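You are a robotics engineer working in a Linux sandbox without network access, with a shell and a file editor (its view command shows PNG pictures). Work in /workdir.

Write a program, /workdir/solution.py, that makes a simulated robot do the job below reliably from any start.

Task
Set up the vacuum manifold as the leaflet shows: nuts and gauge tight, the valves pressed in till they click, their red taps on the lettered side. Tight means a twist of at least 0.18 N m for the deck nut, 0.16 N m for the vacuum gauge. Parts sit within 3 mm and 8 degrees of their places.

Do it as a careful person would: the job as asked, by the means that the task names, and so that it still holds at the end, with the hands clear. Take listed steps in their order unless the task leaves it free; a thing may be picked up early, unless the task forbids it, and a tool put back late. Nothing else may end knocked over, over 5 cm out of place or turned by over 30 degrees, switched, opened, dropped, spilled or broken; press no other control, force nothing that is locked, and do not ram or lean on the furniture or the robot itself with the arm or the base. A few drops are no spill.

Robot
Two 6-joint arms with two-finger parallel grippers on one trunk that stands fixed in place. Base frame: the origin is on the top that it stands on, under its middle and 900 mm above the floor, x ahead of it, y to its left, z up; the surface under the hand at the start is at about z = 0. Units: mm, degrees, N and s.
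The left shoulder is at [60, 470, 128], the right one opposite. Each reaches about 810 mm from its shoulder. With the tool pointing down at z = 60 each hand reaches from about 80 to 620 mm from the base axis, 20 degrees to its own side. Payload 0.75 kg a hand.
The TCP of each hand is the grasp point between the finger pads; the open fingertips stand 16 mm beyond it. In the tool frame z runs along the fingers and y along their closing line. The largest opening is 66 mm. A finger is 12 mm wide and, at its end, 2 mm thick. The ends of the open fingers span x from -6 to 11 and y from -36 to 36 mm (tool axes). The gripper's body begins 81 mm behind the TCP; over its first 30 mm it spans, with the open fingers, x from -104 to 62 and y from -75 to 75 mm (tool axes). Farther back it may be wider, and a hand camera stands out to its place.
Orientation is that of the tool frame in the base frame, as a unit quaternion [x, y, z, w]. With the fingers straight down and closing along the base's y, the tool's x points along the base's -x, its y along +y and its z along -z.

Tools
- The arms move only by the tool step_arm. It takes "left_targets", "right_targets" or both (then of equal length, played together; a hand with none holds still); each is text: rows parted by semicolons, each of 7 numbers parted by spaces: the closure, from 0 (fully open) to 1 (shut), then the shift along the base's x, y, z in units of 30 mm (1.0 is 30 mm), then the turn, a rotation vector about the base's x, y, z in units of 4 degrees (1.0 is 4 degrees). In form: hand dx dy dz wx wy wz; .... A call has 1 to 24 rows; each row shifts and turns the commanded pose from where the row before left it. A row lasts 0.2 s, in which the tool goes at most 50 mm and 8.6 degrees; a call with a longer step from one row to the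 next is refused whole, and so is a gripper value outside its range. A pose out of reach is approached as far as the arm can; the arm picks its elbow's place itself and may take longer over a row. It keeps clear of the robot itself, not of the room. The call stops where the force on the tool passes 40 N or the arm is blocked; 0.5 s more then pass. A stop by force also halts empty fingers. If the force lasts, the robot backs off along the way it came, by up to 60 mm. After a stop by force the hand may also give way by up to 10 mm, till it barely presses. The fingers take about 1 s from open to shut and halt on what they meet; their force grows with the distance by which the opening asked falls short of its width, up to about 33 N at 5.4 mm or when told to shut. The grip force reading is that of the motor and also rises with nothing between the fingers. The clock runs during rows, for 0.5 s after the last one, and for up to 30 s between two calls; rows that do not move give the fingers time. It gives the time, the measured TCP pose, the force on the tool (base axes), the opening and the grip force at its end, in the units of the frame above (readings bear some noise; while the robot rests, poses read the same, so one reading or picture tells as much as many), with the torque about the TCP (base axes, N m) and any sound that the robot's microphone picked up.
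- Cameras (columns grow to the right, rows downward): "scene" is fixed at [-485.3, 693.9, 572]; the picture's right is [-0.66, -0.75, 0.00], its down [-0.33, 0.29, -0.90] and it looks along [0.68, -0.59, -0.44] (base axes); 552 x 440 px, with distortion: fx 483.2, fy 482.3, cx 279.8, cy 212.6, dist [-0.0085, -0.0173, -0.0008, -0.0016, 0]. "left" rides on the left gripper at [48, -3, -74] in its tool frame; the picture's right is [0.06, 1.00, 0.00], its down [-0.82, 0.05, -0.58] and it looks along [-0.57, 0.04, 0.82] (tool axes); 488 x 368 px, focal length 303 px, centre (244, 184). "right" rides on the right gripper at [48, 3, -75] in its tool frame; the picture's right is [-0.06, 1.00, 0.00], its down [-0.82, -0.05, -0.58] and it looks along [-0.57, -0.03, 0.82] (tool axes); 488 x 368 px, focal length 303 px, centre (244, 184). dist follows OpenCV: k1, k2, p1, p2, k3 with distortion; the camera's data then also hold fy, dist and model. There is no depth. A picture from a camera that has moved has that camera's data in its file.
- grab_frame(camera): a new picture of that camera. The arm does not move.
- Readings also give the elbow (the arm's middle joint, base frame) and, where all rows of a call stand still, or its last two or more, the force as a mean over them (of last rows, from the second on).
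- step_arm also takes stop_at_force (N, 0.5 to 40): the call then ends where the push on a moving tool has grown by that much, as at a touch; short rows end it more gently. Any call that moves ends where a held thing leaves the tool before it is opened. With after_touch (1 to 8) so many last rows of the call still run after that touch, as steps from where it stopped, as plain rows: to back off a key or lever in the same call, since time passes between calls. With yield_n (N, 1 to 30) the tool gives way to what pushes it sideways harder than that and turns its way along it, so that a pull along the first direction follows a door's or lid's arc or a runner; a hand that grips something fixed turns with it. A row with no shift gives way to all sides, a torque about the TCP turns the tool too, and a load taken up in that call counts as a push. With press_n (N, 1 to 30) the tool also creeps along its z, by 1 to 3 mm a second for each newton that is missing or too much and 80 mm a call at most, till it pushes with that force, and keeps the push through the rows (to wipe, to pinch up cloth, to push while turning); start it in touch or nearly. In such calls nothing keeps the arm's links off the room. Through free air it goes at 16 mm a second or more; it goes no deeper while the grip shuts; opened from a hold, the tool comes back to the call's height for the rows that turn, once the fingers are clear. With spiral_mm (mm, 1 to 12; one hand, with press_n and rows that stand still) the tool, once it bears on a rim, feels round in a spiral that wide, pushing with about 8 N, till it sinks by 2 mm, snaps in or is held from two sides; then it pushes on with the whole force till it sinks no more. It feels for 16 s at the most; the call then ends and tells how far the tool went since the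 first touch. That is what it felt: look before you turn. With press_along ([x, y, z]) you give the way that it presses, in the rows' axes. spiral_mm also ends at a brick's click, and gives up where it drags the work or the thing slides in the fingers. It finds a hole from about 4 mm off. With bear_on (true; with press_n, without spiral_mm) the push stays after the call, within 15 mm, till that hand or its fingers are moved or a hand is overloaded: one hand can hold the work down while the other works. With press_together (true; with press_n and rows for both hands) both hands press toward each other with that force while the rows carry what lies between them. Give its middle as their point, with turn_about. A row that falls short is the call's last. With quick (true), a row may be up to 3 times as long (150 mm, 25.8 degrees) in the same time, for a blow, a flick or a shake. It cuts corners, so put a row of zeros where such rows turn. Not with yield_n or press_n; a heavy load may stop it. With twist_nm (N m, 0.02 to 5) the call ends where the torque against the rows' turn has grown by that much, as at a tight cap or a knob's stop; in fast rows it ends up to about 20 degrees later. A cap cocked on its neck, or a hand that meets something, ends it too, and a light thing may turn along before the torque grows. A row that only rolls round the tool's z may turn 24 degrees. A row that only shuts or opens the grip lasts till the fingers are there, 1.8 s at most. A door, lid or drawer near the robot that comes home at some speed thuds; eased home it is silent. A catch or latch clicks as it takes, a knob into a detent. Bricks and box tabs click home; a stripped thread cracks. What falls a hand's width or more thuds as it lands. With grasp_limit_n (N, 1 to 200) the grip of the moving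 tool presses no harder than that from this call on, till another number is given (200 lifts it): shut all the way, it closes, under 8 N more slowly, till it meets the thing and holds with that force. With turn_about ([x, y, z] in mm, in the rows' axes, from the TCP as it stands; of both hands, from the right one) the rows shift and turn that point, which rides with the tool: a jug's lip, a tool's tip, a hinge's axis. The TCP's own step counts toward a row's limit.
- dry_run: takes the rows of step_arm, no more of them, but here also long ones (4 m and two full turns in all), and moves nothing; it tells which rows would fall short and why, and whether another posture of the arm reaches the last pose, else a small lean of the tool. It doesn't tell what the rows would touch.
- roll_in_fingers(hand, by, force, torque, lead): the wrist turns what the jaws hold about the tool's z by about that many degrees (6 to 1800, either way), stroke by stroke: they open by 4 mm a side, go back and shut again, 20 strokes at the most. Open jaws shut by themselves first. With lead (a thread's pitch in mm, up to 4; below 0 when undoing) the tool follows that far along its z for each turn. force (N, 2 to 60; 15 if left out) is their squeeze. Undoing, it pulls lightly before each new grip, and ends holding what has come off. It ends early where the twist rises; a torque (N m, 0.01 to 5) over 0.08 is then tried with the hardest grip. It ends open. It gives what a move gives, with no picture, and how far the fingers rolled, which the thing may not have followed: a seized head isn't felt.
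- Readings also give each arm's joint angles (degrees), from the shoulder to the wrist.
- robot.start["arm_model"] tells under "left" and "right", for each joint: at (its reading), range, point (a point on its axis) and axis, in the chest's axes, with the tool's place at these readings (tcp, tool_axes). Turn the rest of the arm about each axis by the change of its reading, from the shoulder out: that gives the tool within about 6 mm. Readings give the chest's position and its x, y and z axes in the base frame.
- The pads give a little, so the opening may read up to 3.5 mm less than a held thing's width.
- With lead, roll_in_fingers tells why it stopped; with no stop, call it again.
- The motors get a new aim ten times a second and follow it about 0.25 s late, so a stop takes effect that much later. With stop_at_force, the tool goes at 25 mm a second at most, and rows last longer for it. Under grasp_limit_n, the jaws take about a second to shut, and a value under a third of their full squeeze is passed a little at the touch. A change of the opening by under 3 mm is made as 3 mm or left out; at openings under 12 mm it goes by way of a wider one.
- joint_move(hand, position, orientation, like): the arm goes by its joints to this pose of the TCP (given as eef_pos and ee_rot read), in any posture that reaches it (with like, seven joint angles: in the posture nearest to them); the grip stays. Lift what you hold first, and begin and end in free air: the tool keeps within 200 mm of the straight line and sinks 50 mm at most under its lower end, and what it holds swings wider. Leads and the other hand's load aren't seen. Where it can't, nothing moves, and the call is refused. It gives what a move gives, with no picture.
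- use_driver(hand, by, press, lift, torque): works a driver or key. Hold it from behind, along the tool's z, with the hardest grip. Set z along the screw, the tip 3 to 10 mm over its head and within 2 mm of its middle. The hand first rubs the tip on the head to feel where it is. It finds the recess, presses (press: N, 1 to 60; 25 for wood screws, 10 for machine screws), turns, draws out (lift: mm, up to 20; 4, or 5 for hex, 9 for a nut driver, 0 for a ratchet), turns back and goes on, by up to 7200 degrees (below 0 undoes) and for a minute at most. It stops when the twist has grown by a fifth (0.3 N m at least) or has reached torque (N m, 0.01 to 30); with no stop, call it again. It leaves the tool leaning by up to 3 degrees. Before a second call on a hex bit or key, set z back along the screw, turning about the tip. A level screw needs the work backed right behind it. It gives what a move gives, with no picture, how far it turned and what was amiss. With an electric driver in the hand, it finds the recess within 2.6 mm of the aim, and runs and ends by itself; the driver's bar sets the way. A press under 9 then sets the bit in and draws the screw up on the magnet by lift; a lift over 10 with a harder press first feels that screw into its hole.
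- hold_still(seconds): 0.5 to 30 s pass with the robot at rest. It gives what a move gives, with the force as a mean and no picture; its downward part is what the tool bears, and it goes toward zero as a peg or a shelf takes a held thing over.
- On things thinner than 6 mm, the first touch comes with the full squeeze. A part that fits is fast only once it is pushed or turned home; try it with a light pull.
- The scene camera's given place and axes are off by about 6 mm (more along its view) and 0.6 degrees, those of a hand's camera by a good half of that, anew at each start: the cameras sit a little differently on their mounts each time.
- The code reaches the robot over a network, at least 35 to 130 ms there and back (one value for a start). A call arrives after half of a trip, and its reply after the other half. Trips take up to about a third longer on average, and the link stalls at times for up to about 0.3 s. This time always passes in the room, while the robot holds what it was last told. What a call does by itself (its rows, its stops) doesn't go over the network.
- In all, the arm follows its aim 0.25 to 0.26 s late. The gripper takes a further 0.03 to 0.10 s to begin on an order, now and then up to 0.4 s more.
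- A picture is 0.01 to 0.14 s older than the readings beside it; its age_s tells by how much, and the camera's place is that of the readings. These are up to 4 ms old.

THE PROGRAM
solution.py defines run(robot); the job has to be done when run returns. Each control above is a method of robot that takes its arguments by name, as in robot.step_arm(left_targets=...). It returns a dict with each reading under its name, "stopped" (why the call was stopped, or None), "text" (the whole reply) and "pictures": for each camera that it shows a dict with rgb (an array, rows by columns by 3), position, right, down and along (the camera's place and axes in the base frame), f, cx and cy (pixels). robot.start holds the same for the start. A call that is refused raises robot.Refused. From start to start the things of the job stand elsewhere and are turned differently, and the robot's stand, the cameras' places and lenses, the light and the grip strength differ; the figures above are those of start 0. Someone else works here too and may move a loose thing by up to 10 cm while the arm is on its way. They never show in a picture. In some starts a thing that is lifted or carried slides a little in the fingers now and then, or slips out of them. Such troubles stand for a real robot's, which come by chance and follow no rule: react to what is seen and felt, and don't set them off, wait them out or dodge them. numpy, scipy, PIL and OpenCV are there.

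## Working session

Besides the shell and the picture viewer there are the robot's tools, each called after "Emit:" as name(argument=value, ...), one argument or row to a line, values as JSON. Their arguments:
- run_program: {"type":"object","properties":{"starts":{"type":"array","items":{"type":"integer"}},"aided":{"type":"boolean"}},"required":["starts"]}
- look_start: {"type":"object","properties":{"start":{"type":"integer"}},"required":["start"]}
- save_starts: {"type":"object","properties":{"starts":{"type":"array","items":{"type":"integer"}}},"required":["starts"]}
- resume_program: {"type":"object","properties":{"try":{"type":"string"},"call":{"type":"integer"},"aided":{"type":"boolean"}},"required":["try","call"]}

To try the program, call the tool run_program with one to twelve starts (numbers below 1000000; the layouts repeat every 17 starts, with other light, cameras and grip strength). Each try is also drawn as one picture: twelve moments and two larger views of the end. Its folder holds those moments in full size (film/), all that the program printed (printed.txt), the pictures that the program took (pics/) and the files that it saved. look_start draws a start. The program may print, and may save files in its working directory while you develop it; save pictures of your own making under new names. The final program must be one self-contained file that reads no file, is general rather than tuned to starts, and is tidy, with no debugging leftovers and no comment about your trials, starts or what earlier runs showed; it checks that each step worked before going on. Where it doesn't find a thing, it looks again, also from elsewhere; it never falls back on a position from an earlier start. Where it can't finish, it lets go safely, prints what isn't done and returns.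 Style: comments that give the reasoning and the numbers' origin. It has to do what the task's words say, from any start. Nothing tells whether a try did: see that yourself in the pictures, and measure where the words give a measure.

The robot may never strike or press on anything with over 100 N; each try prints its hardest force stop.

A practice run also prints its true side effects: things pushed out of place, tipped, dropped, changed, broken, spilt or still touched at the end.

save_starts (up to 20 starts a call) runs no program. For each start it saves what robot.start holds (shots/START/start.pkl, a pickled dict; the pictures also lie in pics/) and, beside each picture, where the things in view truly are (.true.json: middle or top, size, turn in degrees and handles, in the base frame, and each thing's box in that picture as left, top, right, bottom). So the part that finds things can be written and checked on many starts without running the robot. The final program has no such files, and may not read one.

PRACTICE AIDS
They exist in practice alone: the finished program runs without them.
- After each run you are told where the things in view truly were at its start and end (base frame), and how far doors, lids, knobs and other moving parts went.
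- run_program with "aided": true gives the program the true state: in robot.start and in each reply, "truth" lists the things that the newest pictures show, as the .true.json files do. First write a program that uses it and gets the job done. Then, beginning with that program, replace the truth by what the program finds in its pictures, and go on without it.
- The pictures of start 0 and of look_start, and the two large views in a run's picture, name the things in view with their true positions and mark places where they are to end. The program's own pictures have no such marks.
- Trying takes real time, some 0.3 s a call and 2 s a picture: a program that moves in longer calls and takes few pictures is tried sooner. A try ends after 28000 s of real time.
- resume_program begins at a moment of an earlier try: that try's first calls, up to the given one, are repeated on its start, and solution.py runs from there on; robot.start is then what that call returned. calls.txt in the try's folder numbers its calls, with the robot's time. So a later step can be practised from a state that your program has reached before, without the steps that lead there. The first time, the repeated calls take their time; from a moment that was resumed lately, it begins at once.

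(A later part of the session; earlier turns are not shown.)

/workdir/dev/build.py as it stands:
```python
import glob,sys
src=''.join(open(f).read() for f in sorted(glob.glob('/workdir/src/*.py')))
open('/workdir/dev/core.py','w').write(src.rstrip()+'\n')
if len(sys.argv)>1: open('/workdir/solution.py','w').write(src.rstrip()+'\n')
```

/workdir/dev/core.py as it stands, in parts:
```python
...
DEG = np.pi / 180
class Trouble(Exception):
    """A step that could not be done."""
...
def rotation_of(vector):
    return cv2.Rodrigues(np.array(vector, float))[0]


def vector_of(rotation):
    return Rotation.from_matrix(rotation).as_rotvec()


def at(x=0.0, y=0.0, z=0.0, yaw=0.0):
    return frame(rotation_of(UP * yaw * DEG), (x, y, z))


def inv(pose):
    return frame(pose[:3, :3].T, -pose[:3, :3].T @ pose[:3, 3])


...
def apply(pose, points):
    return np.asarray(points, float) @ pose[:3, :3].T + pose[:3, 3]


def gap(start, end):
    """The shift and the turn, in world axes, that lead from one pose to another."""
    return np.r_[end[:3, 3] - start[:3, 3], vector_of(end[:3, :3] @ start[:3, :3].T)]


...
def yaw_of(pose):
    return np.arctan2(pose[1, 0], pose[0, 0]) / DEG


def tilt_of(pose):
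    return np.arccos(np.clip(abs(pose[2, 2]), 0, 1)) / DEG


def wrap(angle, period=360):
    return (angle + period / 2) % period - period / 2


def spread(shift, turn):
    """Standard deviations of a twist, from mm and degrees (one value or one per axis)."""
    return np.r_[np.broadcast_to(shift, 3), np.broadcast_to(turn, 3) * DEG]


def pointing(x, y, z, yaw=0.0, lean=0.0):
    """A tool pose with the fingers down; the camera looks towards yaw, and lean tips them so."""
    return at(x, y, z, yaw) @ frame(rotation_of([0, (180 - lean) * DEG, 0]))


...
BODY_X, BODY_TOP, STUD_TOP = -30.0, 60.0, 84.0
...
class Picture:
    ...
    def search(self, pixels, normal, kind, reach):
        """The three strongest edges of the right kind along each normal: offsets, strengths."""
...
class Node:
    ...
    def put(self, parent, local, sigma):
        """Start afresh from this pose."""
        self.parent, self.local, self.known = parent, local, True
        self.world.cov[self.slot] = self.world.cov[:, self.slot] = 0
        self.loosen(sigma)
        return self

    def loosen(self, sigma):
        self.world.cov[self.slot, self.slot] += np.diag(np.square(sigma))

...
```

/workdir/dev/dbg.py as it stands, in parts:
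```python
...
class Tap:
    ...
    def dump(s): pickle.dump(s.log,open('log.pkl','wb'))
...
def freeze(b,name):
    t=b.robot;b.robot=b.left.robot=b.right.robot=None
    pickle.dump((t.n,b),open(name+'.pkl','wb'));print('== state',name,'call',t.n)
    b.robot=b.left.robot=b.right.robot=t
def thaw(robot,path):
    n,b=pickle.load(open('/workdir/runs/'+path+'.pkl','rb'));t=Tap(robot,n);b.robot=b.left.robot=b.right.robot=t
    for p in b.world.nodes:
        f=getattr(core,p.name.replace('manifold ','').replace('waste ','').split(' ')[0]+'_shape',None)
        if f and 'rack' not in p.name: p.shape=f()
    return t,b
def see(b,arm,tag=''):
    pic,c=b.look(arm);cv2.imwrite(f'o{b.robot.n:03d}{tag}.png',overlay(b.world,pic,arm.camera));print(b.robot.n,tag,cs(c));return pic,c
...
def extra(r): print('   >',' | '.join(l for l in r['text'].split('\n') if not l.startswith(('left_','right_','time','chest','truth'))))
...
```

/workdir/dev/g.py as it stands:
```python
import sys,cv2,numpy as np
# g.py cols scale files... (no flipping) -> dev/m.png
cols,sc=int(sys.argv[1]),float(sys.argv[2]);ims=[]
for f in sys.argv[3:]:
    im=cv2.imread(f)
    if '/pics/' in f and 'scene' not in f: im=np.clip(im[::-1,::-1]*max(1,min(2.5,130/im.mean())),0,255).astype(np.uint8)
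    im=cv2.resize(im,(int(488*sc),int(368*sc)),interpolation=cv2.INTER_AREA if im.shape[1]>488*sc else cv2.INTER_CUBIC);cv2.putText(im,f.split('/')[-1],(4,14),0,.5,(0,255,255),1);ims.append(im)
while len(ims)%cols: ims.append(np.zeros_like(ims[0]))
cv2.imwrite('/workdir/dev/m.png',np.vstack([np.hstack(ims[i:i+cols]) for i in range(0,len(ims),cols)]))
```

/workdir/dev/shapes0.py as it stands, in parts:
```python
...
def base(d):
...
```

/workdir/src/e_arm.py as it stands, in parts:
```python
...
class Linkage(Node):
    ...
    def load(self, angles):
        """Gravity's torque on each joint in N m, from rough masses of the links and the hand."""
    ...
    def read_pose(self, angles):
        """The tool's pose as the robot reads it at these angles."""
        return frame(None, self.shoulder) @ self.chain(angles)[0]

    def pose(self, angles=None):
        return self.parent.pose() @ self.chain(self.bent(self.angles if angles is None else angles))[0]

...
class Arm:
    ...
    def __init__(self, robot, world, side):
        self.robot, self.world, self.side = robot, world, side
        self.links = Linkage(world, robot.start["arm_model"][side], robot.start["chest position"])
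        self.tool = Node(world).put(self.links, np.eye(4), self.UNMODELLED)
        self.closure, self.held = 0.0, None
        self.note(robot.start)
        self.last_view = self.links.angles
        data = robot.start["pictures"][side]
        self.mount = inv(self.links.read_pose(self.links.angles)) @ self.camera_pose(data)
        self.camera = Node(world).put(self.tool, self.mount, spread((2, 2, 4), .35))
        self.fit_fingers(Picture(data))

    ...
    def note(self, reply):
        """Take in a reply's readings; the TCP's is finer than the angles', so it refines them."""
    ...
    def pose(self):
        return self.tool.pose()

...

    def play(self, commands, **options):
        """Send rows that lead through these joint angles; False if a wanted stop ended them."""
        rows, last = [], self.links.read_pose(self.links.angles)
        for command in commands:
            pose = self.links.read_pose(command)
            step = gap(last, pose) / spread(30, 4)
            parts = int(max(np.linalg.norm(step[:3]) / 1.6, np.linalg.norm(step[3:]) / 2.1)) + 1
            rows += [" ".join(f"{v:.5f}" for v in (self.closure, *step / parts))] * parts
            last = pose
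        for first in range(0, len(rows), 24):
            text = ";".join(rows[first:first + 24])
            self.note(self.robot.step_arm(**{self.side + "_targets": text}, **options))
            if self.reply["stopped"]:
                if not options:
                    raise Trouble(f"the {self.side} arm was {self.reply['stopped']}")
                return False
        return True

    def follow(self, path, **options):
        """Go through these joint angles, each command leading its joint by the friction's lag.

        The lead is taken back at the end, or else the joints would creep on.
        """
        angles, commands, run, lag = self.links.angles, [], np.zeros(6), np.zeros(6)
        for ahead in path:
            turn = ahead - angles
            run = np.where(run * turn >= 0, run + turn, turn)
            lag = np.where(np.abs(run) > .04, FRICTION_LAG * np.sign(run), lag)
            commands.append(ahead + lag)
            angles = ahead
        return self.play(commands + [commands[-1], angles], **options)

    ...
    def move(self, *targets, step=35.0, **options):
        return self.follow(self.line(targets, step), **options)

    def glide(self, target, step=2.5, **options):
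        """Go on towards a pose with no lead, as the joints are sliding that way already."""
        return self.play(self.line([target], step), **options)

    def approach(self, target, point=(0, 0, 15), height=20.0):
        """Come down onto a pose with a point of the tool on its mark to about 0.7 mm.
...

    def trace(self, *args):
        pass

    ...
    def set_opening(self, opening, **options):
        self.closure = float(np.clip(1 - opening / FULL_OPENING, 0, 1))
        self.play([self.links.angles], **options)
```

Emit:
resume_program(
  try="015_start0",
  call=152,
)

```text
start 0: the program ran to its end; ended at 381 s after 112 calls; force stops 0; side effects: vm nut0 is still touched; vm nut0 does not stay where it was left; picture: runs/019_start0/film.png
truly, at the start (base frame, mm): manifold base middle [272.0, 159.0, 42.0], turned -104.0 degrees; waste trough middle [259.0, -90.0, 22.0], turned 28.0 degrees; manifold deck middle [290.0, 379.0, 6.0], turned -1.0 degrees; spin column middle [211.0, 528.0, 26.0], turned -97.0 degrees; column funnel middle [152.0, -205.0, 34.0], turned -92.0 degrees; spin column middle [255.0, 522.0, 26.0], turned -97.0 degrees; column funnel middle [197.0, -206.0, 34.0], turned -92.0 degrees; spin column middle [300.0, 517.0, 26.0], turned -97.0 degrees; column funnel middle [242.0, -207.0, 34.0], turned -92.0 degrees; spin column middle [345.0, 512.0, 26.0], turned -97.0 degrees; column funnel middle [287.0, -209.0, 34.0], turned -92.0 degrees; deck nut middle [96.0, -242.0, 8.0], turned -82.0 degrees; deck nut middle [226.0, -322.0, 8.0], turned -101.0 degrees; vacuum gauge middle [342.0, -308.0, 18.0], turned -58.0 degrees; luer valve middle [202.0, 483.0, 29.0], turned -97.0 degrees; luer valve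 middle [247.0, 478.0, 29.0], turned -97.0 degrees
truly, at the end (base frame, mm): manifold base middle [272.0, 159.0, 42.0], turned -104.0 degrees; manifold deck middle [278.0, 190.0, 66.0], turned -104.0 degrees; spin column middle [211.0, 528.0, 26.0], turned -97.0 degrees; column funnel middle [152.0, -205.0, 34.0], turned -92.0 degrees; spin column middle [255.0, 522.0, 26.0], turned -97.0 degrees; column funnel middle [197.0, -206.0, 34.0], turned -92.0 degrees; spin column middle [300.0, 517.0, 26.0], turned -97.0 degrees; column funnel middle [242.0, -207.0, 34.0], turned -92.0 degrees; spin column middle [345.0, 512.0, 26.0], turned -97.0 degrees; column funnel middle [287.0, -209.0, 34.0], turned -92.0 degrees; deck nut middle [217.0, 101.0, 113.0], turned -45.0 degrees; deck nut middle [226.0, -322.0, 8.0], turned -101.0 degrees; vacuum gauge middle [342.0, -308.0, 18.0], turned -58.0 degrees; luer valve middle [202.0, 483.0, 29.0], turned -97.0 degrees; luer valve middle [247.0, 478.0, 29.0], turned -97.0 degrees; luer valve middle [292.0, 473.0, 29.0], turned -97.0 degrees
78 -3.04] [0.7  0.33 0.11]
      settle [-0.16 -0.53 -0.88] [ 0.43  0.21 -0.01]
      settle [-1.51  1.53 -3.99] [0.16 0.12 0.2 ]
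      settle [-0.91  0.29 -1.  ] [0.31 0.24 0.1 ]
      settle [ 0.22  0.04 -0.61] [ 0.39  0.33 -0.03]
      settle [-0.16  0.1  -1.88] [ 0.26  0.25 -0.04]
      settle [-0.57 -0.66  0.33] [ 0.06  0.09 -0.18]
      settle [-0.59 -0.02 -2.61] [0.32 0.26 0.18]
      settle [-0.51 -0.31 -2.03] [0.51 0.35 0.1 ]
      settle [-0.54  0.03 -2.1 ] [0.35 0.26 0.01]
      settle [-2.07  0.71 -2.72] [ 0.41  0.28 -0.14]
      settle [ 0.61  0.47 -1.73] [ 0.47  0.29 -0.3 ]
      settle [-0.1   1.08 -2.11] [ 0.47  0.26 -0.08]
      settle [ 0.08 -0.61 -1.29] [ 0.39  0.23 -0.1 ]
      settle [-1.42  0.09 -3.34] [ 0.77  0.27 -0.09]
      settle [-0.44  0.25 -2.83] [ 0.75  0.28 -0.1 ]
      settle [ 0.41 -0.33 -0.16] [ 0.03  0.09 -0.12]
      settle [ 0.16 -0.27  0.37] [-0.09  0.03  0.08]
      settle [-1.49  0.03 -0.01] [-0.08  0.3   0.01]
      settle [-1.29 -0.04 -1.32] [ 0.31 -0.02 -0.2 ]
      settle [-0.12 -0.51  0.27] [ 0.3  -0.03 -0.18]
      settle [ 0.96  0.77 -2.01] [0.32 0.31 0.38]
      settle [-0.18  0.45 -4.42] [ 0.74  0.6  -0.03]
      settle [-0.46 -0.05 -2.16] [ 0.58  0.51 -0.05]
      settle [-0.08 -2.06 -0.44] [ 0.08  0.23 -0.06]
      settle [-0.19  0.35  0.48] [ 0.03  0.22 -0.08]
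      settle [-2.93  0.41 -4.36] [ 0.43  0.35 -0.18]
      settle [-0.3  -0.78 -1.85] [ 0.41  0.31 -0.35]
      settle [-0.27 -0.7  -1.44] [0.35 0.18 0.03]
      settle [ 0.27  0.53 -1.43] [0.32 0.2  0.28]
[[ 0.    0.42 -0.41 -0.28  0.41  0.19 -0.25 -0.24  0.02]
 [ 0.78  0.36  0.88  0.53  0.42  2.19 -0.24 -0.02  0.08]
 [ 0.14 -0.74  1.35 -0.12 -0.26  1.12 -0.62 -0.42  0.21]
 [-1.22 -0.54  0.44 -0.76 -1.33  2.69 -0.28 -0.21  0.08]
 [-0.79 -0.1   0.55 -1.08  0.    0.53 -0.16 -0.14  0.09]
 [-0.89 -0.51  0.34 -1.74  0.14 -0.05 -0.2   0.07  0.01]
 [-0.15  0.87  1.26 -0.18  0.07  3.4  -0.52 -0.3   0.01]
 [ 0.03  0.23  0.   -0.01  0.19 -0.49 -0.28 -0.09  0.24]
 [ 0.16  0.53  0.88  0.48 -0.05  1.37 -0.42 -0.21  0.01]
 [ 0.16 -0.1   1.88  0.5  -0.62  2.67 -0.3  -0.28  0.14]
 [ 0.54 -0.03  2.1   0.54  0.27  3.68 -0.3  -0.24  0.  ]
 [-0.08  0.61  1.29 -1.08  1.    1.28 -0.39 -0.22 -0.01]
 [-0.16  0.27 -0.37  0.51 -0.96 -0.48  0.01 -0.07 -0.08]
 [-0.96 -0.77  2.01 -1.03 -0.52  3.51 -0.38 -0.35 -0.38]
 [ 0.19 -0.35 -0.48  0.18 -1.46  0.71 -0.05 -0.15  0.14]
 [-0.27 -0.53  1.43 -0.14 -0.84  2.12 -0.36 -0.22 -0.28]]
[0.56 0.5  1.17 0.73 0.69 2.05 0.33 0.23 0.16]
```

```bash
cd /workdir; head -24 runs/019_start0/printed.txt | cut -c1-200
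```

```text
      settle [-1.07  0.61 -5.13] [ 0.72  0.42 -0.1 ]
      settle [-0.48  0.92 -6.32] [ 0.83  0.57 -0.16]
      settle [ 0.24  0.74 -2.84] [ 0.44  0.35 -0.04]
      settle [-0.   -0.42  0.41] [ 0.23  0.24 -0.05]
      settle [-1.7  -2.12 -3.84] [0.28 0.46 0.  ]
      settle [ 0.03  1.35 -1.93] [ 0.75  0.51 -0.08]
      settle [-0.42  0.1   0.82] [ 0.17 -0.02 -0.1 ]
      settle [-0.78 -0.36 -0.88] [ 0.17 -0.08 -0.13]
      settle [-1.15  1.06 -2.79] [0.17 0.04 0.1 ]
      settle [-0.94 -0.12 -2.1 ] [0.31 0.13 0.02]
      settle [-0.32 -0.19 -2.62] [ 0.47  0.27 -0.19]
      settle [-0.14  0.74 -1.35] [ 0.59  0.39 -0.2 ]
      settle [-1.67  2.93 -4.91] [0.32 0.11 0.12]
      settle [-1.34 -1.07  3.28] [-0.17 -0.14  0.09]
      settle [-1.29 -2.13  1.29] [-0.23 -0.2  -0.06]
      settle [ 1.22  0.54 -0.44] [ 0.02  0.07 -0.08]
      settle [-3.02  1.16 -8.25] [ 1.05  0.83 -0.23]
      settle [-1.28  0.99 -2.35] [ 0.68  0.55 -0.03]
      settle [-0.03  0.79 -0.48] [ 0.28  0.26 -0.03]
      settle [ 0.79  0.1  -0.55] [ 0.2   0.18 -0.11]
      settle [-1.05  1.54 -4.52] [0.54 0.25 0.02]
      settle [-1.58  0.47 -2.13] [0.74 0.33 0.  ]
      settle [ 0.47  0.47 -1.68] [0.44 0.22 0.02]
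      settle [ 0.89  0.51 -0.34] [ 0.18  0.12 -0.05]
```

```bash
cd /workdir; python - <<'E'
import pickle
log=pickle.load(open('/workdir/runs/017_start0/log.pkl','rb'))
for n,kw,r in log[-6:]:
    if 'time' in r: print(n,r['time'],r['left_joint angles'],r['left_eef_pos'],r['left_ee_rot'],r['left_wrist_force'],r['left_wrist_torque'])
s=pickle.load(open('/workdir/shots/0/start.pkl','rb'));print(s['arm_model']['left'])
E
python dev/g.py 3 1 runs/017_start0/o*.png
```

```text
step_arm 295.8 [63.2, 18.0, 0.0, 89.4, -2.6, 74.9, 48.2] [260.6, 92.1, 105.9] [0.136, 0.99, 0.028, 0.006] [0.2, -0.6, 4.1] [0.16, 0.12, -0.02]
step_arm 296.6 [63.2, 18.1, 0.0, 89.6, -2.6, 74.5, 48.2] [260.5, 92.1, 104.2] [0.136, 0.99, 0.028, 0.007] [1.3, -0.5, 3.8] [0.17, 0.13, 0.0]
step_arm 314.2 [63.5, 18.1, 0.0, 91.6, -3.4, 71.8, 48.0] [260.2, 92.5, 94.4] [0.144, 0.989, 0.027, 0.016] [1.8, 4.0, 10.9] [0.15, -0.08, 0.0]
roll_in_fingers 381.8 [63.4, 18.4, 0.0, 90.8, -3.0, 73.7, -151.9] [259.1, 95.4, 95.6] [0.95, -0.309, -0.001, -0.036] [2.0, -4.2, -0.7] [-0.05, -0.01, 0.0]
{'at': [51.15, 13.14, 0.0, 73.12, 0.01, 94.42, 51.02], 'range': [[-175.0, 175.0], [-104.0, 70.0], [0.0, 0.0], [2.0, 178.0], [-175.0, 175.0], [-105.0, 126.0], [-175.0, 175.0]], 'point': [[60.0, 470.0, -48.0], [60.0, 470.0, 0.0], [60.0, 470.0, 0.0], [139.2, 371.7, 278.6], [264.4, 216.3, 291.7], [327.0, 138.6, 298.2], [326.2, 139.5, 193.5]], 'axis': [[0.0, 0.0, -1.0], [0.7788, 0.6273, 0.0], [0.0, 0.0, 0.0], [0.7788, 0.6273, 0.0], [-0.626, 0.7771, -0.0652], [0.7788, 0.6273, -0.0002], [0.0076, -0.0091, 0.9999]], 'slides': [False, False, False, False, False, False, False], 'tcp': [325.5, 140.4, 98.5], 'tool_axes': [[-1.0, 0.0015, 0.0068], [0.0016, 1.0, 0.0091], [-0.0068, 0.0091, -0.9999]]}
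```

View /workdir/dev/m.png

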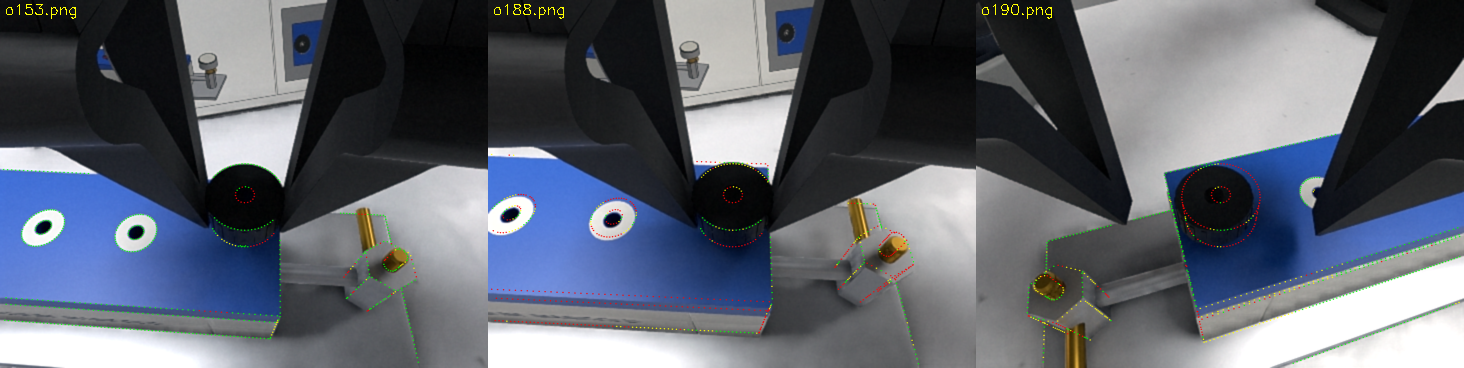

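```bash
cd /workdir; python - <<'E'
s=open('src/e_arm.py').read()
s=s.replace('''    def trace(self, *args):''','''    def roll(self, angle, step=23.0, **options):
        """Turn about the tool's axis, clockwise from above; False if a wanted stop ended it."""
        rows = min(int(abs(angle) / step) + 1, 22)
        axis = self.links.read_pose(self.links.angles)[:3, 2]
        row = " ".join(f"{v:.5f}" for v in (self.closure, 0, 0, 0, *axis * angle / rows / 4))
        self.note(self.robot.step_arm(**{self.side + "_targets": ";".join([row] * rows)}, **options))
        return not self.reply["stopped"]

    def trace(self, *args):''')
open('src/e_arm.py','w').write(s)
E
python dev/build.py; cat > solution.py <<'E'
import sys; sys.path.insert(0,'/workdir/dev')
from dbg import *
import dbg
def run(robot):
    t,b=thaw(robot,'017_start0/s7');L=b.left;R=b.right;n=b.nuts[0]
    def s(tag):
        r=L.reply;p=inv(b.base.pose())@L.pose()@n.local
        print(t.n,tag,'t%.0f'%r['time'],'j6 %.0f'%L.links.angles[5],p[:3,3],'tilt %.1f'%tilt_of(p),np.array(r['left_wrist_force']),np.array(r['left_wrist_torque']),r['left_gripper_width'],r['left_gripper_force'],(r['stopped'] or '')[:70],r.get('sound') or '')
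    try:
        s('start')
        for k in range(9):
            ok=L.roll(L.links.angles[5]+160,twist_nm=.15);s('turn')
            if not ok: break
            L.set_opening(36);L.roll(L.links.angles[5]-160);s('back');L.set_opening(0,grasp_limit_n=15);s('shut')
        freeze(b,'s8')
        L.note(t.hold_still(seconds=1));s('hold')
        L.set_opening(36);L.roll(L.links.angles[5]-100);L.set_opening(0,grasp_limit_n=200);s('shut')
        for k in range(12):
            L.roll(3,1.6);s('slow')
            if abs(L.reply['left_wrist_torque'][2])>.45: break
    finally: t.dump()
E
```

```text
(no output)
```

Emit:
resume_program(
  try="017_start0",
  call=188,
)

```text
start 0: the program ran to its end; ended at 401 s after 38 calls; force stops 0; side effects: vm nut0 is still touched; picture: runs/020_start0/film.png
truly, at the start (base frame, mm): manifold base middle [272.0, 159.0, 42.0], turned -104.0 degrees; waste trough middle [259.0, -90.0, 22.0], turned 28.0 degrees; manifold deck middle [290.0, 379.0, 6.0], turned -1.0 degrees; spin column middle [211.0, 528.0, 26.0], turned -97.0 degrees; column funnel middle [152.0, -205.0, 34.0], turned -92.0 degrees; spin column middle [255.0, 522.0, 26.0], turned -97.0 degrees; column funnel middle [197.0, -206.0, 34.0], turned -92.0 degrees; spin column middle [300.0, 517.0, 26.0], turned -97.0 degrees; column funnel middle [242.0, -207.0, 34.0], turned -92.0 degrees; spin column middle [345.0, 512.0, 26.0], turned -97.0 degrees; column funnel middle [287.0, -209.0, 34.0], turned -92.0 degrees; deck nut middle [96.0, -242.0, 8.0], turned -82.0 degrees; deck nut middle [226.0, -322.0, 8.0], turned -101.0 degrees; vacuum gauge middle [342.0, -308.0, 18.0], turned -58.0 degrees; luer valve middle [202.0, 483.0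, 29.0], turned -97.0 degrees; luer valve middle [247.0, 478.0, 29.0], turned -97.0 degrees
truly, at the end (base frame, mm): manifold base middle [270.0, 160.0, 42.0], turned -105.0 degrees; manifold deck middle [277.0, 188.0, 66.0], turned -104.0 degrees; spin column middle [211.0, 528.0, 26.0], turned -97.0 degrees; column funnel middle [152.0, -205.0, 34.0], turned -92.0 degrees; spin column middle [255.0, 522.0, 26.0], turned -97.0 degrees; column funnel middle [197.0, -206.0, 34.0], turned -92.0 degrees; spin column middle [300.0, 517.0, 26.0], turned -97.0 degrees; column funnel middle [242.0, -207.0, 34.0], turned -92.0 degrees; spin column middle [345.0, 512.0, 26.0], turned -97.0 degrees; column funnel middle [287.0, -209.0, 34.0], turned -92.0 degrees; deck nut middle [251.0, 87.0, 80.0], turned -80.0 degrees; deck nut middle [226.0, -322.0, 8.0], turned -101.0 degrees; vacuum gauge middle [342.0, -308.0, 18.0], turned -58.0 degrees; luer valve middle [202.0, 483.0, 29.0], turned -97.0 degrees; luer valve middle [247.0, 478.0, 29.0], turned -97.0 degrees; luer valve middle [292.0, 473.0, 29.0], turned -97.0 degrees
9 [77.08 -4.93 69.19] tilt 1.4 [0.1 0.7 8.8] [ 0.09  0.13 -0.06] 36.0 0.0  
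196 shut t335 j6 159 [75.68 -1.26 69.01] tilt 1.4 [ 4.1 -1.4  6. ] [0.04 0.02 0.03] 24.6 12.5  
197 turn t339 j6 -159 [74.97 -0.23 69.15] tilt 1.6 [ 4.3 -2.4  7.4] [0.02 0.13 0.08] 24.6 12.4  
199 back t343 j6 159 [76.21 -4.48 69.35] tilt 1.6 [-1.   1.3  2.8] [ 0.13 -0.02 -0.02] 35.6 0.1  
200 shut t345 j6 159 [75.33 -1.24 69.17] tilt 1.5 [1.4 3.1 4.6] [-0.15 -0.08 -0.01] 25.2 11.9  
201 turn t350 j6 -159 [74.94 -0.45 69.2 ] tilt 1.8 [ 3.6 -4.8 12.1] [0.15 0.07 0.06] 25.2 12.7  
203 back t354 j6 159 [75.67 -4.37 69.54] tilt 2.1 [-0.8  2.5  6.7] [ 0.03  0.07 -0.11] 36.2 0.7  
204 shut t356 j6 160 [75.2  -1.51 69.26] tilt 2.0 [0.2 3.1 3.2] [-0.16 -0.14  0.02] 24.6 12.5  
205 turn t361 j6 -159 [74.78 -0.9  69.33] tilt 2.0 [ 3.1 -2.1  6.8] [0.05 0.04 0.04] 24.6 13.3  
207 back t365 j6 158 [75.8  -5.34 69.29] tilt 2.3 [ 2.  -1.  10.9] [ 0.12  0.22 -0.15] 35.8 0.4  
208 shut t367 j6 159 [75.32 -1.14 69.5 ] tilt 2.2 [1.1 1.6 5.2] [-0.02 -0.07  0.  ] 25.2 15.7  
209 turn t371 j6 -159 [74.79 -0.38 69.48] tilt 2.1 [ 3.7 -3.9 13.5] [0.14 0.09 0.06] 25.2 15.9  
211 back t375 j6 158 [78.02 -6.21 69.55] tilt 2.5 [ 0.3  0.2 12. ] [-0.14  0.21 -0.22] 36.8 1.6  
212 shut t377 j6 160 [76.2  -0.79 69.38] tilt 2.4 [ 4.7 -5.2 11.4] [ 0.17  0.14 -0.03] 25.2 12.5  
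213 turn t382 j6 -159 [75.01 -0.31 69.4 ] tilt 2.1 [ 3.6 -2.1  6.5] [ 0.02 -0.08 -0.01] 24.8 14.9  
215 back t387 j6 159 [76.3  -5.35 69.63] tilt 2.6 [-0.8  0.9  9. ] [-0.1   0.16 -0.09] 36.0 0.7  
216 shut t388 j6 159 [75.01 -1.54 69.26] tilt 2.4 [ 3.7 -1.3  5.7] [ 0.08 -0.03 -0.03] 25.0 12.4  
217 turn t391 j6 24 [73.13 -7.13 69.41] tilt 2.6 [-0.4 -0.7  7.1] [ 0.02  0.08 -0.18] 24.4 13.6 stopped in row 8 (left hand): the torque grew by the amount asked; the 
== state s8 call 217
218 hold t392 j6 25 [73.18 -7.21 69.31] tilt 2.6 [-0.4 -1.   6.2] [ 0.17  0.23 -0.09] 24.4 13.3  
221 shut t396 j6 101 [75.46 -3.11 72.23] tilt 4.2 [0.6 1.3 0.5] [-0.12 -0.09 -0.02] 24.4 32.7  
222 slow t397 j6 99 [75.14 -2.91 72.29] tilt 4.3 [0.6 2.5 0.1] [-0.31 -0.14  0.2 ] 24.4 32.8  
223 slow t398 j6 97 [75.29 -3.12 72.29] tilt 4.3 [0.1 0.2 0.4] [-0.45 -0.24  0.32] 24.2 33.4  
224 slow t399 j6 94 [75.37 -3.16 72.29] tilt 4.3 [-0.1  2.   0.3] [-0.38 -0.18  0.36] 24.2 33.4  
225 slow t400 j6 91 [75.44 -3.34 72.22] tilt 4.1 [-0.1  1.2  0.2] [-0.49 -0.19  0.33] 24.2 33.2  
226 slow t401 j6 88 [75.46 -3.49 72.21] tilt 4.1 [0.8 0.4 0.9] [-0.29 -0.07  0.47] 24.4 33.3
```

```bash
cd /workdir; head -18 runs/020_start0/printed.txt | cut -c1-200
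```

```text
188 start t314 j6 48 [75.64 -1.26 76.36] tilt 1.1 [ 1.8  4.  10.9] [ 0.15 -0.08  0.  ] 24.4 33.2  
189 turn t317 j6 -158 [73.64 -3.11 75.  ] tilt 1.1 [-1.4  4.  18.6] [0.22 0.18 0.07] 24.4 32.8  
191 back t322 j6 159 [76.86 -3.68 69.24] tilt 0.9 [0.2 1.5 2.7] [ 0.08  0.03 -0.03] 36.2 0.1  
192 shut t324 j6 160 [75.3  -1.46 69.19] tilt 1.3 [ 3.3 -1.1  5.1] [ 0.08 -0.01  0.02] 25.0 15.9  
193 turn t329 j6 -159 [74.48 -1.15 69.2 ] tilt 1.5 [ 5.3 -3.1  9.5] [0.03 0.12 0.11] 25.0 15.4  
195 back t333 j6 159 [77.08 -4.93 69.19] tilt 1.4 [0.1 0.7 8.8] [ 0.09  0.13 -0.06] 36.0 0.0  
196 shut t335 j6 159 [75.68 -1.26 69.01] tilt 1.4 [ 4.1 -1.4  6. ] [0.04 0.02 0.03] 24.6 12.5  
197 turn t339 j6 -159 [74.97 -0.23 69.15] tilt 1.6 [ 4.3 -2.4  7.4] [0.02 0.13 0.08] 24.6 12.4  
199 back t343 j6 159 [76.21 -4.48 69.35] tilt 1.6 [-1.   1.3  2.8] [ 0.13 -0.02 -0.02] 35.6 0.1  
200 shut t345 j6 159 [75.33 -1.24 69.17] tilt 1.5 [1.4 3.1 4.6] [-0.15 -0.08 -0.01] 25.2 11.9  
201 turn t350 j6 -159 [74.94 -0.45 69.2 ] tilt 1.8 [ 3.6 -4.8 12.1] [0.15 0.07 0.06] 25.2 12.7  
203 back t354 j6 159 [75.67 -4.37 69.54] tilt 2.1 [-0.8  2.5  6.7] [ 0.03  0.07 -0.11] 36.2 0.7  
204 shut t356 j6 160 [75.2  -1.51 69.26] tilt 2.0 [0.2 3.1 3.2] [-0.16 -0.14  0.02] 24.6 12.5  
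205 turn t361 j6 -159 [74.78 -0.9  69.33] tilt 2.0 [ 3.1 -2.1  6.8] [0.05 0.04 0.04] 24.6 13.3  
207 back t365 j6 158 [75.8  -5.34 69.29] tilt 2.3 [ 2.  -1.  10.9] [ 0.12  0.22 -0.15] 35.8 0.4  
208 shut t367 j6 159 [75.32 -1.14 69.5 ] tilt 2.2 [1.1 1.6 5.2] [-0.02 -0.07  0.  ] 25.2 15.7  
209 turn t371 j6 -159 [74.79 -0.38 69.48] tilt 2.1 [ 3.7 -3.9 13.5] [0.14 0.09 0.06] 25.2 15.9  
211 back t375 j6 158 [78.02 -6.21 69.55] tilt 2.5 [ 0.3  0.2 12. ] [-0.14  0.21 -0.22] 36.8 1.6  
```

```bash
cd /workdir; cat > solution.py <<'E'
import sys; sys.path.insert(0,'/workdir/dev')
from dbg import *
import dbg
def run(robot):
    t,b=thaw(robot,'015_start0/s6');L=b.left;R=b.right;n=b.nuts[0]
    def s(tag):
        r=L.reply;p=inv(b.base.pose())@L.pose()@n.local
        print(t.n,tag,'t%.0f'%r['time'],L.links.angles,p[:3,3],p[:2,2]/DEG,np.array(r['left_wrist_torque']),(r['stopped'] or '')[:70],r.get('sound') or '')
    try:
        L.move(at(z=15)@L.pose());s('start')
        u=L.links.read_pose(L.links.angles)[:3,2]
        def roll(angle,rows):
            L.note(t.step_arm(left_targets=';'.join([' '.join(f'{v:.5f}' for v in (1,0,0,0,*u*angle/rows/4))]*rows)))
        roll(-110,5);s('')
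        for k in range(7):
            roll(45,2);s('');see(b,L)
        roll(-315,14);s('');roll(315,14);s('');roll(-315,14);s('')
    finally: t.dump()
E
```

```text
(no output)
```

Emit:
resume_program(
  try="015_start0",
  call=152,
)

```text
start 0: the program ran to its end; ended at 255 s after 19 calls; force stops 0; side effects: vm nut0 is still touched; picture: runs/021_start0/film.png
truly, at the start (base frame, mm): manifold base middle [272.0, 159.0, 42.0], turned -104.0 degrees; waste trough middle [259.0, -90.0, 22.0], turned 28.0 degrees; manifold deck middle [290.0, 379.0, 6.0], turned -1.0 degrees; spin column middle [211.0, 528.0, 26.0], turned -97.0 degrees; column funnel middle [152.0, -205.0, 34.0], turned -92.0 degrees; spin column middle [255.0, 522.0, 26.0], turned -97.0 degrees; column funnel middle [197.0, -206.0, 34.0], turned -92.0 degrees; spin column middle [300.0, 517.0, 26.0], turned -97.0 degrees; column funnel middle [242.0, -207.0, 34.0], turned -92.0 degrees; spin column middle [345.0, 512.0, 26.0], turned -97.0 degrees; column funnel middle [287.0, -209.0, 34.0], turned -92.0 degrees; deck nut middle [96.0, -242.0, 8.0], turned -82.0 degrees; deck nut middle [226.0, -322.0, 8.0], turned -101.0 degrees; vacuum gauge middle [342.0, -308.0, 18.0], turned -58.0 degrees; luer valve middle [202.0, 483.0, 29.0], turned -97.0 degrees; luer valve middle [247.0, 478.0, 29.0], turned -97.0 degrees
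truly, at the end (base frame, mm): manifold base middle [272.0, 159.0, 42.0], turned -104.0 degrees; manifold deck middle [278.0, 190.0, 66.0], turned -104.0 degrees; spin column middle [211.0, 528.0, 26.0], turned -97.0 degrees; column funnel middle [152.0, -205.0, 34.0], turned -92.0 degrees; spin column middle [255.0, 522.0, 26.0], turned -97.0 degrees; column funnel middle [197.0, -206.0, 34.0], turned -92.0 degrees; spin column middle [300.0, 517.0, 26.0], turned -97.0 degrees; column funnel middle [242.0, -207.0, 34.0], turned -92.0 degrees; spin column middle [345.0, 512.0, 26.0], turned -97.0 degrees; column funnel middle [287.0, -209.0, 34.0], turned -92.0 degrees; deck nut middle [253.0, 88.0, 102.0], turned 45.0 degrees; deck nut middle [226.0, -322.0, 8.0], turned -101.0 degrees; vacuum gauge middle [342.0, -308.0, 18.0], turned -58.0 degrees; luer valve middle [202.0, 483.0, 29.0], turned -97.0 degrees; luer valve middle [247.0, 478.0, 29.0], turned -97.0 degrees; luer valve middle [292.0, 473.0, 29.0], turned -97.0 degrees
153 start t233 [63.13 18.22 87.83 -2.78 77.56 48.4 ] [73.59 -1.63 94.12] [1.18 0.99] [ 0.11  0.11 -0.01]  
154  t235 [ 63.94  18.86  85.77  -4.38  80.57 158.7 ] [72.67 -0.63 99.95] [3.56 1.22] [-0.17 -0.09 -0.01]  
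155  t236 [ 63.92  18.9   86.53  -4.39  78.92 115.1 ] [74.89  0.34 95.63] [2.96 0.48] [0.14 0.17 0.03]  
156  manifold base:147/177 deck:196/203 nut 1:60/88
157  t238 [63.79 18.89 87.31 -3.61 77.81 69.7 ] [76.57 -2.25 91.63] [2.2 0.4] [ 0.11  0.02 -0.02]  
158  manifold base:319/400 deck:255/260 nut 1:58/88
159  t239 [63.19 18.86 87.44 -2.41 77.67 23.8 ] [75.32 -1.93 91.17] [0.93 1.27] [ 0.15 -0.02  0.02]  
160  manifold base:168/192 deck:248/251 nut 1:68/88
161  t240 [ 62.77  18.88  87.2   -1.37  78.71 -22.  ] [73.23 -3.6  92.53] [0.52 2.67] [-0.15 -0.15 -0.01]  
162  manifold base:111/127 deck:123/124 nut 1:55/88 funnel rack:55/55
163  t242 [ 62.7   18.9   85.89  -1.3   80.49 -66.8 ] [72.93 -2.33 99.4 ] [0.7  3.52] [-0.2  -0.07  0.02]  
164  manifold base:109/120 deck:112/122 nut 1:67/88
165  t243 [  63.     19.38   84.99   -2.2    81.6  -111.5 ] [ 72.82  -0.86 100.37] [2.17 3.86] [-0.01  0.03  0.06]  
166  manifold base:193/240 deck:241/262 nut 1:61/89
167  t245 [  63.48   19.49   84.89   -3.21   81.6  -155.6 ] [74.18 -0.53 99.3 ] [3.42 3.23] [-0.05  0.03  0.  ]  
168  manifold base:355/489 deck:281/301 nut 1:66/90
169  t248 [ 63.97  19.42  85.8   -4.41  80.49 158.7 ] [73.8  -0.91 95.4 ] [4.35 1.83] [-0.21 -0.07 -0.03]  
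170  t252 [  63.51   19.45   84.78   -3.4    81.91 -155.5 ] [ 73.    -0.35 100.42] [3.49 3.19] [0.08 0.1  0.01]  
171  t255 [ 63.93  19.41  86.01  -4.29  80.2  158.5 ] [73.88 -1.   94.43] [4.2  1.86] [-0.19 -0.14 -0.05]
```

```bash
cd /workdir; cat > dev/t_cmd.py <<'E'
import sys;sys.path.insert(0,'/workdir/dev')
from dbg import *
import re
def L(f): return pickle.load(open(f'/workdir/runs/{f}/log.pkl','rb'))
log=L('010_start0')[:75]+L('014_start0')[1:21]+L('015_start0')[1:59]+L('021_start0')[1:]
st0=log[0][2]
for init in ('measured','vertical'):
    R=Rotation.from_quat(st0['left_ee_rot'] if init=='measured' else [0,1,0,0]).as_matrix();out=[]
    for i,(n,kw,r) in enumerate(log):
        if n=='step_arm' and 'left_targets' in kw:
            rows=np.array([[float(v) for v in x.split()] for x in kw['left_targets'].split(';')])
            if r['stopped']:
                k=int(re.search(r'row (\d+)',r['stopped']).group(1));rows=rows[:k]
                if init=='measured': print(i,r['stopped'])
            for row in rows: R=rotation_of(row[4:]*4*DEG)@R
            M=Rotation.from_quat(r['left_ee_rot']).as_matrix()
            out.append(np.r_[i,R[:2,2]/DEG,M[:2,2]/DEG,vector_of(M@R.T)/DEG])
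    print(init);print(np.array(out)[[0,3,10,20,40,60,-14,-13,-12,-11,-10,-9,-8,-7,-6,-5,-4,-3,-2,-1]] if init=='measured' else np.array(out)[-12:-3])
print(L('020_start0')[29][2]['stopped'])
E
python dev/t_cmd.py
```

```text
43 stopped in row 5 (left hand): the force on the tool changed by as much as was asked; the commanded pose now lies on the row's line, as far along as the tool got
101 stopped in row 10 (left hand): the force on the tool changed by as much as was asked; the commanded pose now lies on the row's line, as far along as the tool got
measured
[[  7.    -0.09  -0.21  -0.11   0.34   0.56   0.03  -0.02]
 [ 13.    -2.11   2.84  -2.09   3.57   0.72   0.    -0.41]
 [ 24.    11.63 -14.02  10.97 -14.73  -0.64   0.56  -0.52]
 [ 39.    20.53  -1.25  20.6   -2.42  -1.14  -0.08  -0.3 ]
 [ 67.     3.41   4.21   1.26   3.26  -0.97   2.12   0.68]
 [ 91.     3.9    3.67   1.31   3.58  -0.11   2.55   0.61]
 [150.     0.54   4.22   1.6    3.25  -0.98  -1.09   0.34]
 [151.     0.46   4.27   1.51   3.49  -0.79  -1.1    0.6 ]
 [153.     0.48   4.29   0.83   4.4    0.11  -0.38   0.38]
 [154.     1.1    4.12   1.72   6.53   2.43  -0.6   -0.18]
 [155.     0.81   4.03   1.99   5.74   1.68  -1.27   1.05]
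 [157.     0.55   4.17   1.49   5.11   0.93  -1.02   0.83]
 [159.     0.45   4.45   0.34   4.63   0.17   0.04   0.9 ]
 [161.     0.59   4.72  -1.02   4.82   0.11   1.55   0.83]
 [163.     0.87   4.81  -1.31   5.2    0.4    2.08   1.27]
 [165.     1.14   4.67  -0.75   6.38   1.71   1.79   1.09]
 [167.     1.23   4.39   0.17   6.87   2.48   0.95   1.2 ]
 [169.     1.1    4.12   1.38   7.01   2.91  -0.26  -0.24]
 [170.     1.23   4.39   0.24   7.09   2.69   0.87   1.31]
 [171.     1.1    4.12   1.32   6.92   2.82  -0.17  -0.49]]
vertical
[[153.     0.68   3.75   0.83   4.4    0.64  -0.16   0.29]
 [154.     1.53   4.5    1.72   6.53   2.05  -0.16  -0.27]
 [155.     1.38   3.99   1.99   5.74   1.72  -0.69   0.98]
 [157.     0.92   3.74   1.49   5.11   1.36  -0.63   0.76]
 [159.     0.42   3.88   0.34   4.63   0.74   0.02   0.78]
 [161.     0.16   4.34  -1.02   4.82   0.48   1.13   0.68]
 [163.     0.3    4.85  -1.31   5.2    0.37   1.52   1.11]
 [165.     0.76   5.1   -0.75   6.38   1.29   1.42   0.94]
 [167.     1.27   4.96   0.17   6.87   1.91   1.     1.08]]
stopped in row 8 (left hand): the torque grew by the amount asked; the commanded pose is now the measured one
```

```bash
cd /workdir; cat >> dev/t_cmd.py <<'E'
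print('rebased')
R=Rotation.from_quat(st0['left_ee_rot']).as_matrix();out=[]
for i,(n,kw,r) in enumerate(log):
    if n=='step_arm' and 'left_targets' in kw:
        rows=np.array([[float(v) for v in x.split()] for x in kw['left_targets'].split(';')])
        for row in rows: R=rotation_of(row[4:]*4*DEG)@R
        M=Rotation.from_quat(r['left_ee_rot']).as_matrix()
        if r['stopped']: R=M
        out.append(np.r_[i,R[:2,2]/DEG,M[:2,2]/DEG,vector_of(M@R.T)/DEG,r['left_joint angles'][6]])
np.set_printoptions(threshold=10000)
print(np.array(out)[list(range(0,len(out)-12,4))+list(range(-12,0))])
E
python dev/t_cmd.py | sed -n '/rebased/,$p'
```

```text
rebased
[[   7.     -0.09   -0.21   -0.11    0.34    0.56    0.03   -0.02   68.6 ]
 [  16.     13.17  -16.29   12.25  -16.16    0.1     1.03    0.17   10.8 ]
 [  22.     11.49  -14.08   10.69  -14.57   -0.4     0.7    -0.55   11.1 ]
 [  27.     11.27  -14.18   10.82  -14.72   -0.54    0.43   -0.17   10.9 ]
 [  34.     20.53   -1.31   20.5    -2.34   -0.99    0.02   -0.3    55.6 ]
 [  39.     20.53   -1.25   20.6    -2.42   -1.14   -0.08   -0.3    55.9 ]
 [  45.     20.85   -2.98   20.73   -2.96    0.02    0.13    0.02   61.3 ]
 [  51.     -1.5     3.57   -0.83    2.55   -1.02   -0.69    0.27   19.4 ]
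 [  56.     -1.4     3.78   -0.81    2.78   -1.     -0.59    0.14   19.6 ]
 [  60.     -1.49    3.54   -0.93    3.01   -0.52   -0.59    0.37   20.4 ]
 [  67.      2.33    3.48    1.26    3.26   -0.23    1.04    0.47  -51.4 ]
 [  72.      2.31    3.53    1.14    3.04   -0.51    1.13    0.59  -51.8 ]
 [  78.      1.91    3.04    0.6     3.19    0.15    1.31    0.14  -61.7 ]
 [  83.      2.28    3.6     1.19    3.35   -0.26    1.07    0.29  -51.5 ]
 [  87.      2.63    3.32    1.39    3.49    0.15    1.23    0.32  -51.7 ]
 [  91.      2.81    2.95    1.31    3.58    0.62    1.47    0.41  -51.5 ]
 [  95.      3.06    2.61    1.52    3.31    0.68    1.53    0.37  -51.7 ]
 [  99.      2.73    3.09    1.54    2.9    -0.22    1.15    0.68  -51.5 ]
 [ 103.      1.86    2.68    0.72    4.56    1.89    1.16   -0.27  -52.1 ]
 [ 130.      2.66   -1.26    2.48    2.39    3.67    0.19   -0.28   21.3 ]
 [ 134.      2.29    1.47    2.58    2.33    0.88   -0.28   -0.31   21.4 ]
 [ 140.      2.29   -0.71    2.13    3.13    3.86    0.17   -0.42   21.3 ]
 [ 146.      1.92    2.63    1.61    3.37    0.74    0.32   -0.16   48.7 ]
 [ 150.      1.73    2.28    1.6     3.25    0.99    0.15   -0.43   48.3 ]
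 [ 153.      1.68    2.35    0.83    4.4     2.06    0.88   -0.39   48.4 ]
 [ 154.      2.51    5.91    1.72    6.53    0.67    0.9    -0.97  158.7 ]
 [ 155.      3.07    4.3     1.99    5.74    1.43    1.06    0.36  115.1 ]
 [ 157.      2.34    2.76    1.49    5.11    2.35    0.84    0.12   69.7 ]
 [ 159.      0.72    2.19    0.34    4.63    2.44    0.38    0.05   23.8 ]
 [ 161.     -0.82    2.93   -1.02    4.82    1.89    0.21   -0.18  -22.  ]
 [ 163.     -1.39    4.54   -1.31    5.2     0.67   -0.1     0.19  -66.8 ]
 [ 165.     -0.65    6.08   -0.75    6.38    0.31    0.09    0.04 -111.5 ]
 [ 167.      0.96    6.64    0.17    6.87    0.23    0.77    0.27 -155.6 ]
 [ 169.      2.51    5.91    1.38    7.01    1.15    1.25   -1.02  158.7 ]
 [ 170.      0.96    6.64    0.24    7.09    0.44    0.68    0.37 -155.5 ]
 [ 171.      2.51    5.91    1.32    6.92    1.06    1.34   -1.27  158.5 ]]
```

```bash
cd /workdir; python - <<'E'
s=open('src/e_arm.py').read()
a=s.index('    def play(');b=s.index('    def follow(')
s=s[:a]+'''    def send(self, steps, **options):
        """Play these shifts and turns as rows; False if a wanted stop ended them."""
        for first in range(0, len(steps), 24):
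            rows = steps[first:first + 24]
            text = ";".join(" ".join(f"{v:.5f}" for v in (self.closure, *row / spread(30, 4)))
                            for row in rows)
            self.note(self.robot.step_arm(**{self.side + "_targets": text}, **options))
            if self.reply["stopped"]:
                self.commanded = self.links.read_pose(self.links.angles)[:3, :3]
                if not options:
                    raise Trouble(f"the {self.side} arm was {self.reply['stopped']}")
                return False
            for row in rows:
                self.commanded = rotation_of(row[3:]) @ self.commanded
        return True

    def play(self, commands, **options):
        """Lead the command through these joint angles."""
        steps, last = [], self.links.read_pose(self.links.angles)
        for command in commands:
            pose = self.links.read_pose(command)
            step, last = gap(last, pose), pose
            parts = int(max(np.linalg.norm(step[:3]) / 48, np.linalg.norm(step[3:]) / DEG / 8.4)) + 1
            steps += [step / parts] * parts
        return self.send(steps, **options)

'''+s[b:]
a=s.index('    def roll(');b=s.index('    def trace(')
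s=s[:a]+'''    def roll(self, angle, step=23.0, **options):
        """Turn the last joint alone, clockwise from above.

        That takes the commanded axis of the tool; the measured one sags by a degree or two.
        """
        rows = int(abs(angle) / step) + 1
        return self.send([np.r_[0, 0, 0, self.commanded[:, 2] * angle * DEG / rows]] * rows, **options)

'''+s[b:]
s=s.replace("        self.last_view = self.links.angles\n        data =","        self.last_view = self.links.angles\n        self.commanded = self.links.read_pose(self.links.angles)[:3, :3]\n        data =")
open('src/e_arm.py','w').write(s)
s=open('dev/dbg.py').read()
s=s.replace("    return t,b\n","    for a in (b.left,b.right):\n        if not hasattr(a,'commanded'): a.commanded=a.links.read_pose(a.links.angles)[:3,:3]\n    return t,b\n")
open('dev/dbg.py','w').write(s)
E
python dev/build.py; cat > solution.py <<'E'
import sys; sys.path.insert(0,'/workdir/dev')
from dbg import *
import dbg
def run(robot):
    t,b=thaw(robot,'015_start0/s6');L=b.left;R=b.right;n=b.nuts[0]
    def s(tag):
        r=L.reply;p=inv(b.base.pose())@L.pose()@at(0,0,17)
        print(t.n,tag,'t%.0f'%r['time'],'j6 %.0f'%L.links.angles[5],p[:3,3],'tilt %.1f'%tilt_of(p),np.array(r['left_wrist_force']),r['left_wrist_torque'][2],r['left_gripper_width'],r['left_gripper_force'],(r['stopped'] or '')[:50],r.get('sound') or '')
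    try:
        def P(z):
            T=b.base.pose()@at(BODY_X+105,0,z)@inv(n.local);p=apply(b.base.pose(),(BODY_X+105,0,0))
            return at(*p)@at(yaw=wrap(-14-yaw_of(T)+180))@at(*-p)@T
        L.approach(P(85.5),n.local[:3,3]);s('appr');L.glide(P(66),stop_at_force=5);s('touch')
        for k in range(8):
            ok=L.roll(L.links.angles[5]+160,twist_nm=.12);s('turn')
            if not ok: break
            L.set_opening(38);L.roll(L.links.angles[5]-160);s('back')
            T=pointing(*apply(b.base.pose(),(75,0,78)),yaw_of(L.pose())+180)@at(0,0,-17)
            if np.abs(gap(L.pose(),T)/spread((1.2,1.2,2),1.2)).max()>1: L.move(T);s('fix')
            n.put(b.base,at(75,0,76-k*.8),spread((.2,.2,1.5),.1));b.base.loosen(spread((1,1,.1),(.05,.05,.5)));see(b,L);print('   nut',n.local[:3,3])
            L.set_opening(0,grasp_limit_n=18);s('shut')
        freeze(b,'s8')
        r=t.roll_in_fingers(hand='left',by=360,force=15,lead=1.0,torque=.26);L.note(r);s('roll');extra(r)
    finally: t.dump()
E
```

```text
(no output)
```

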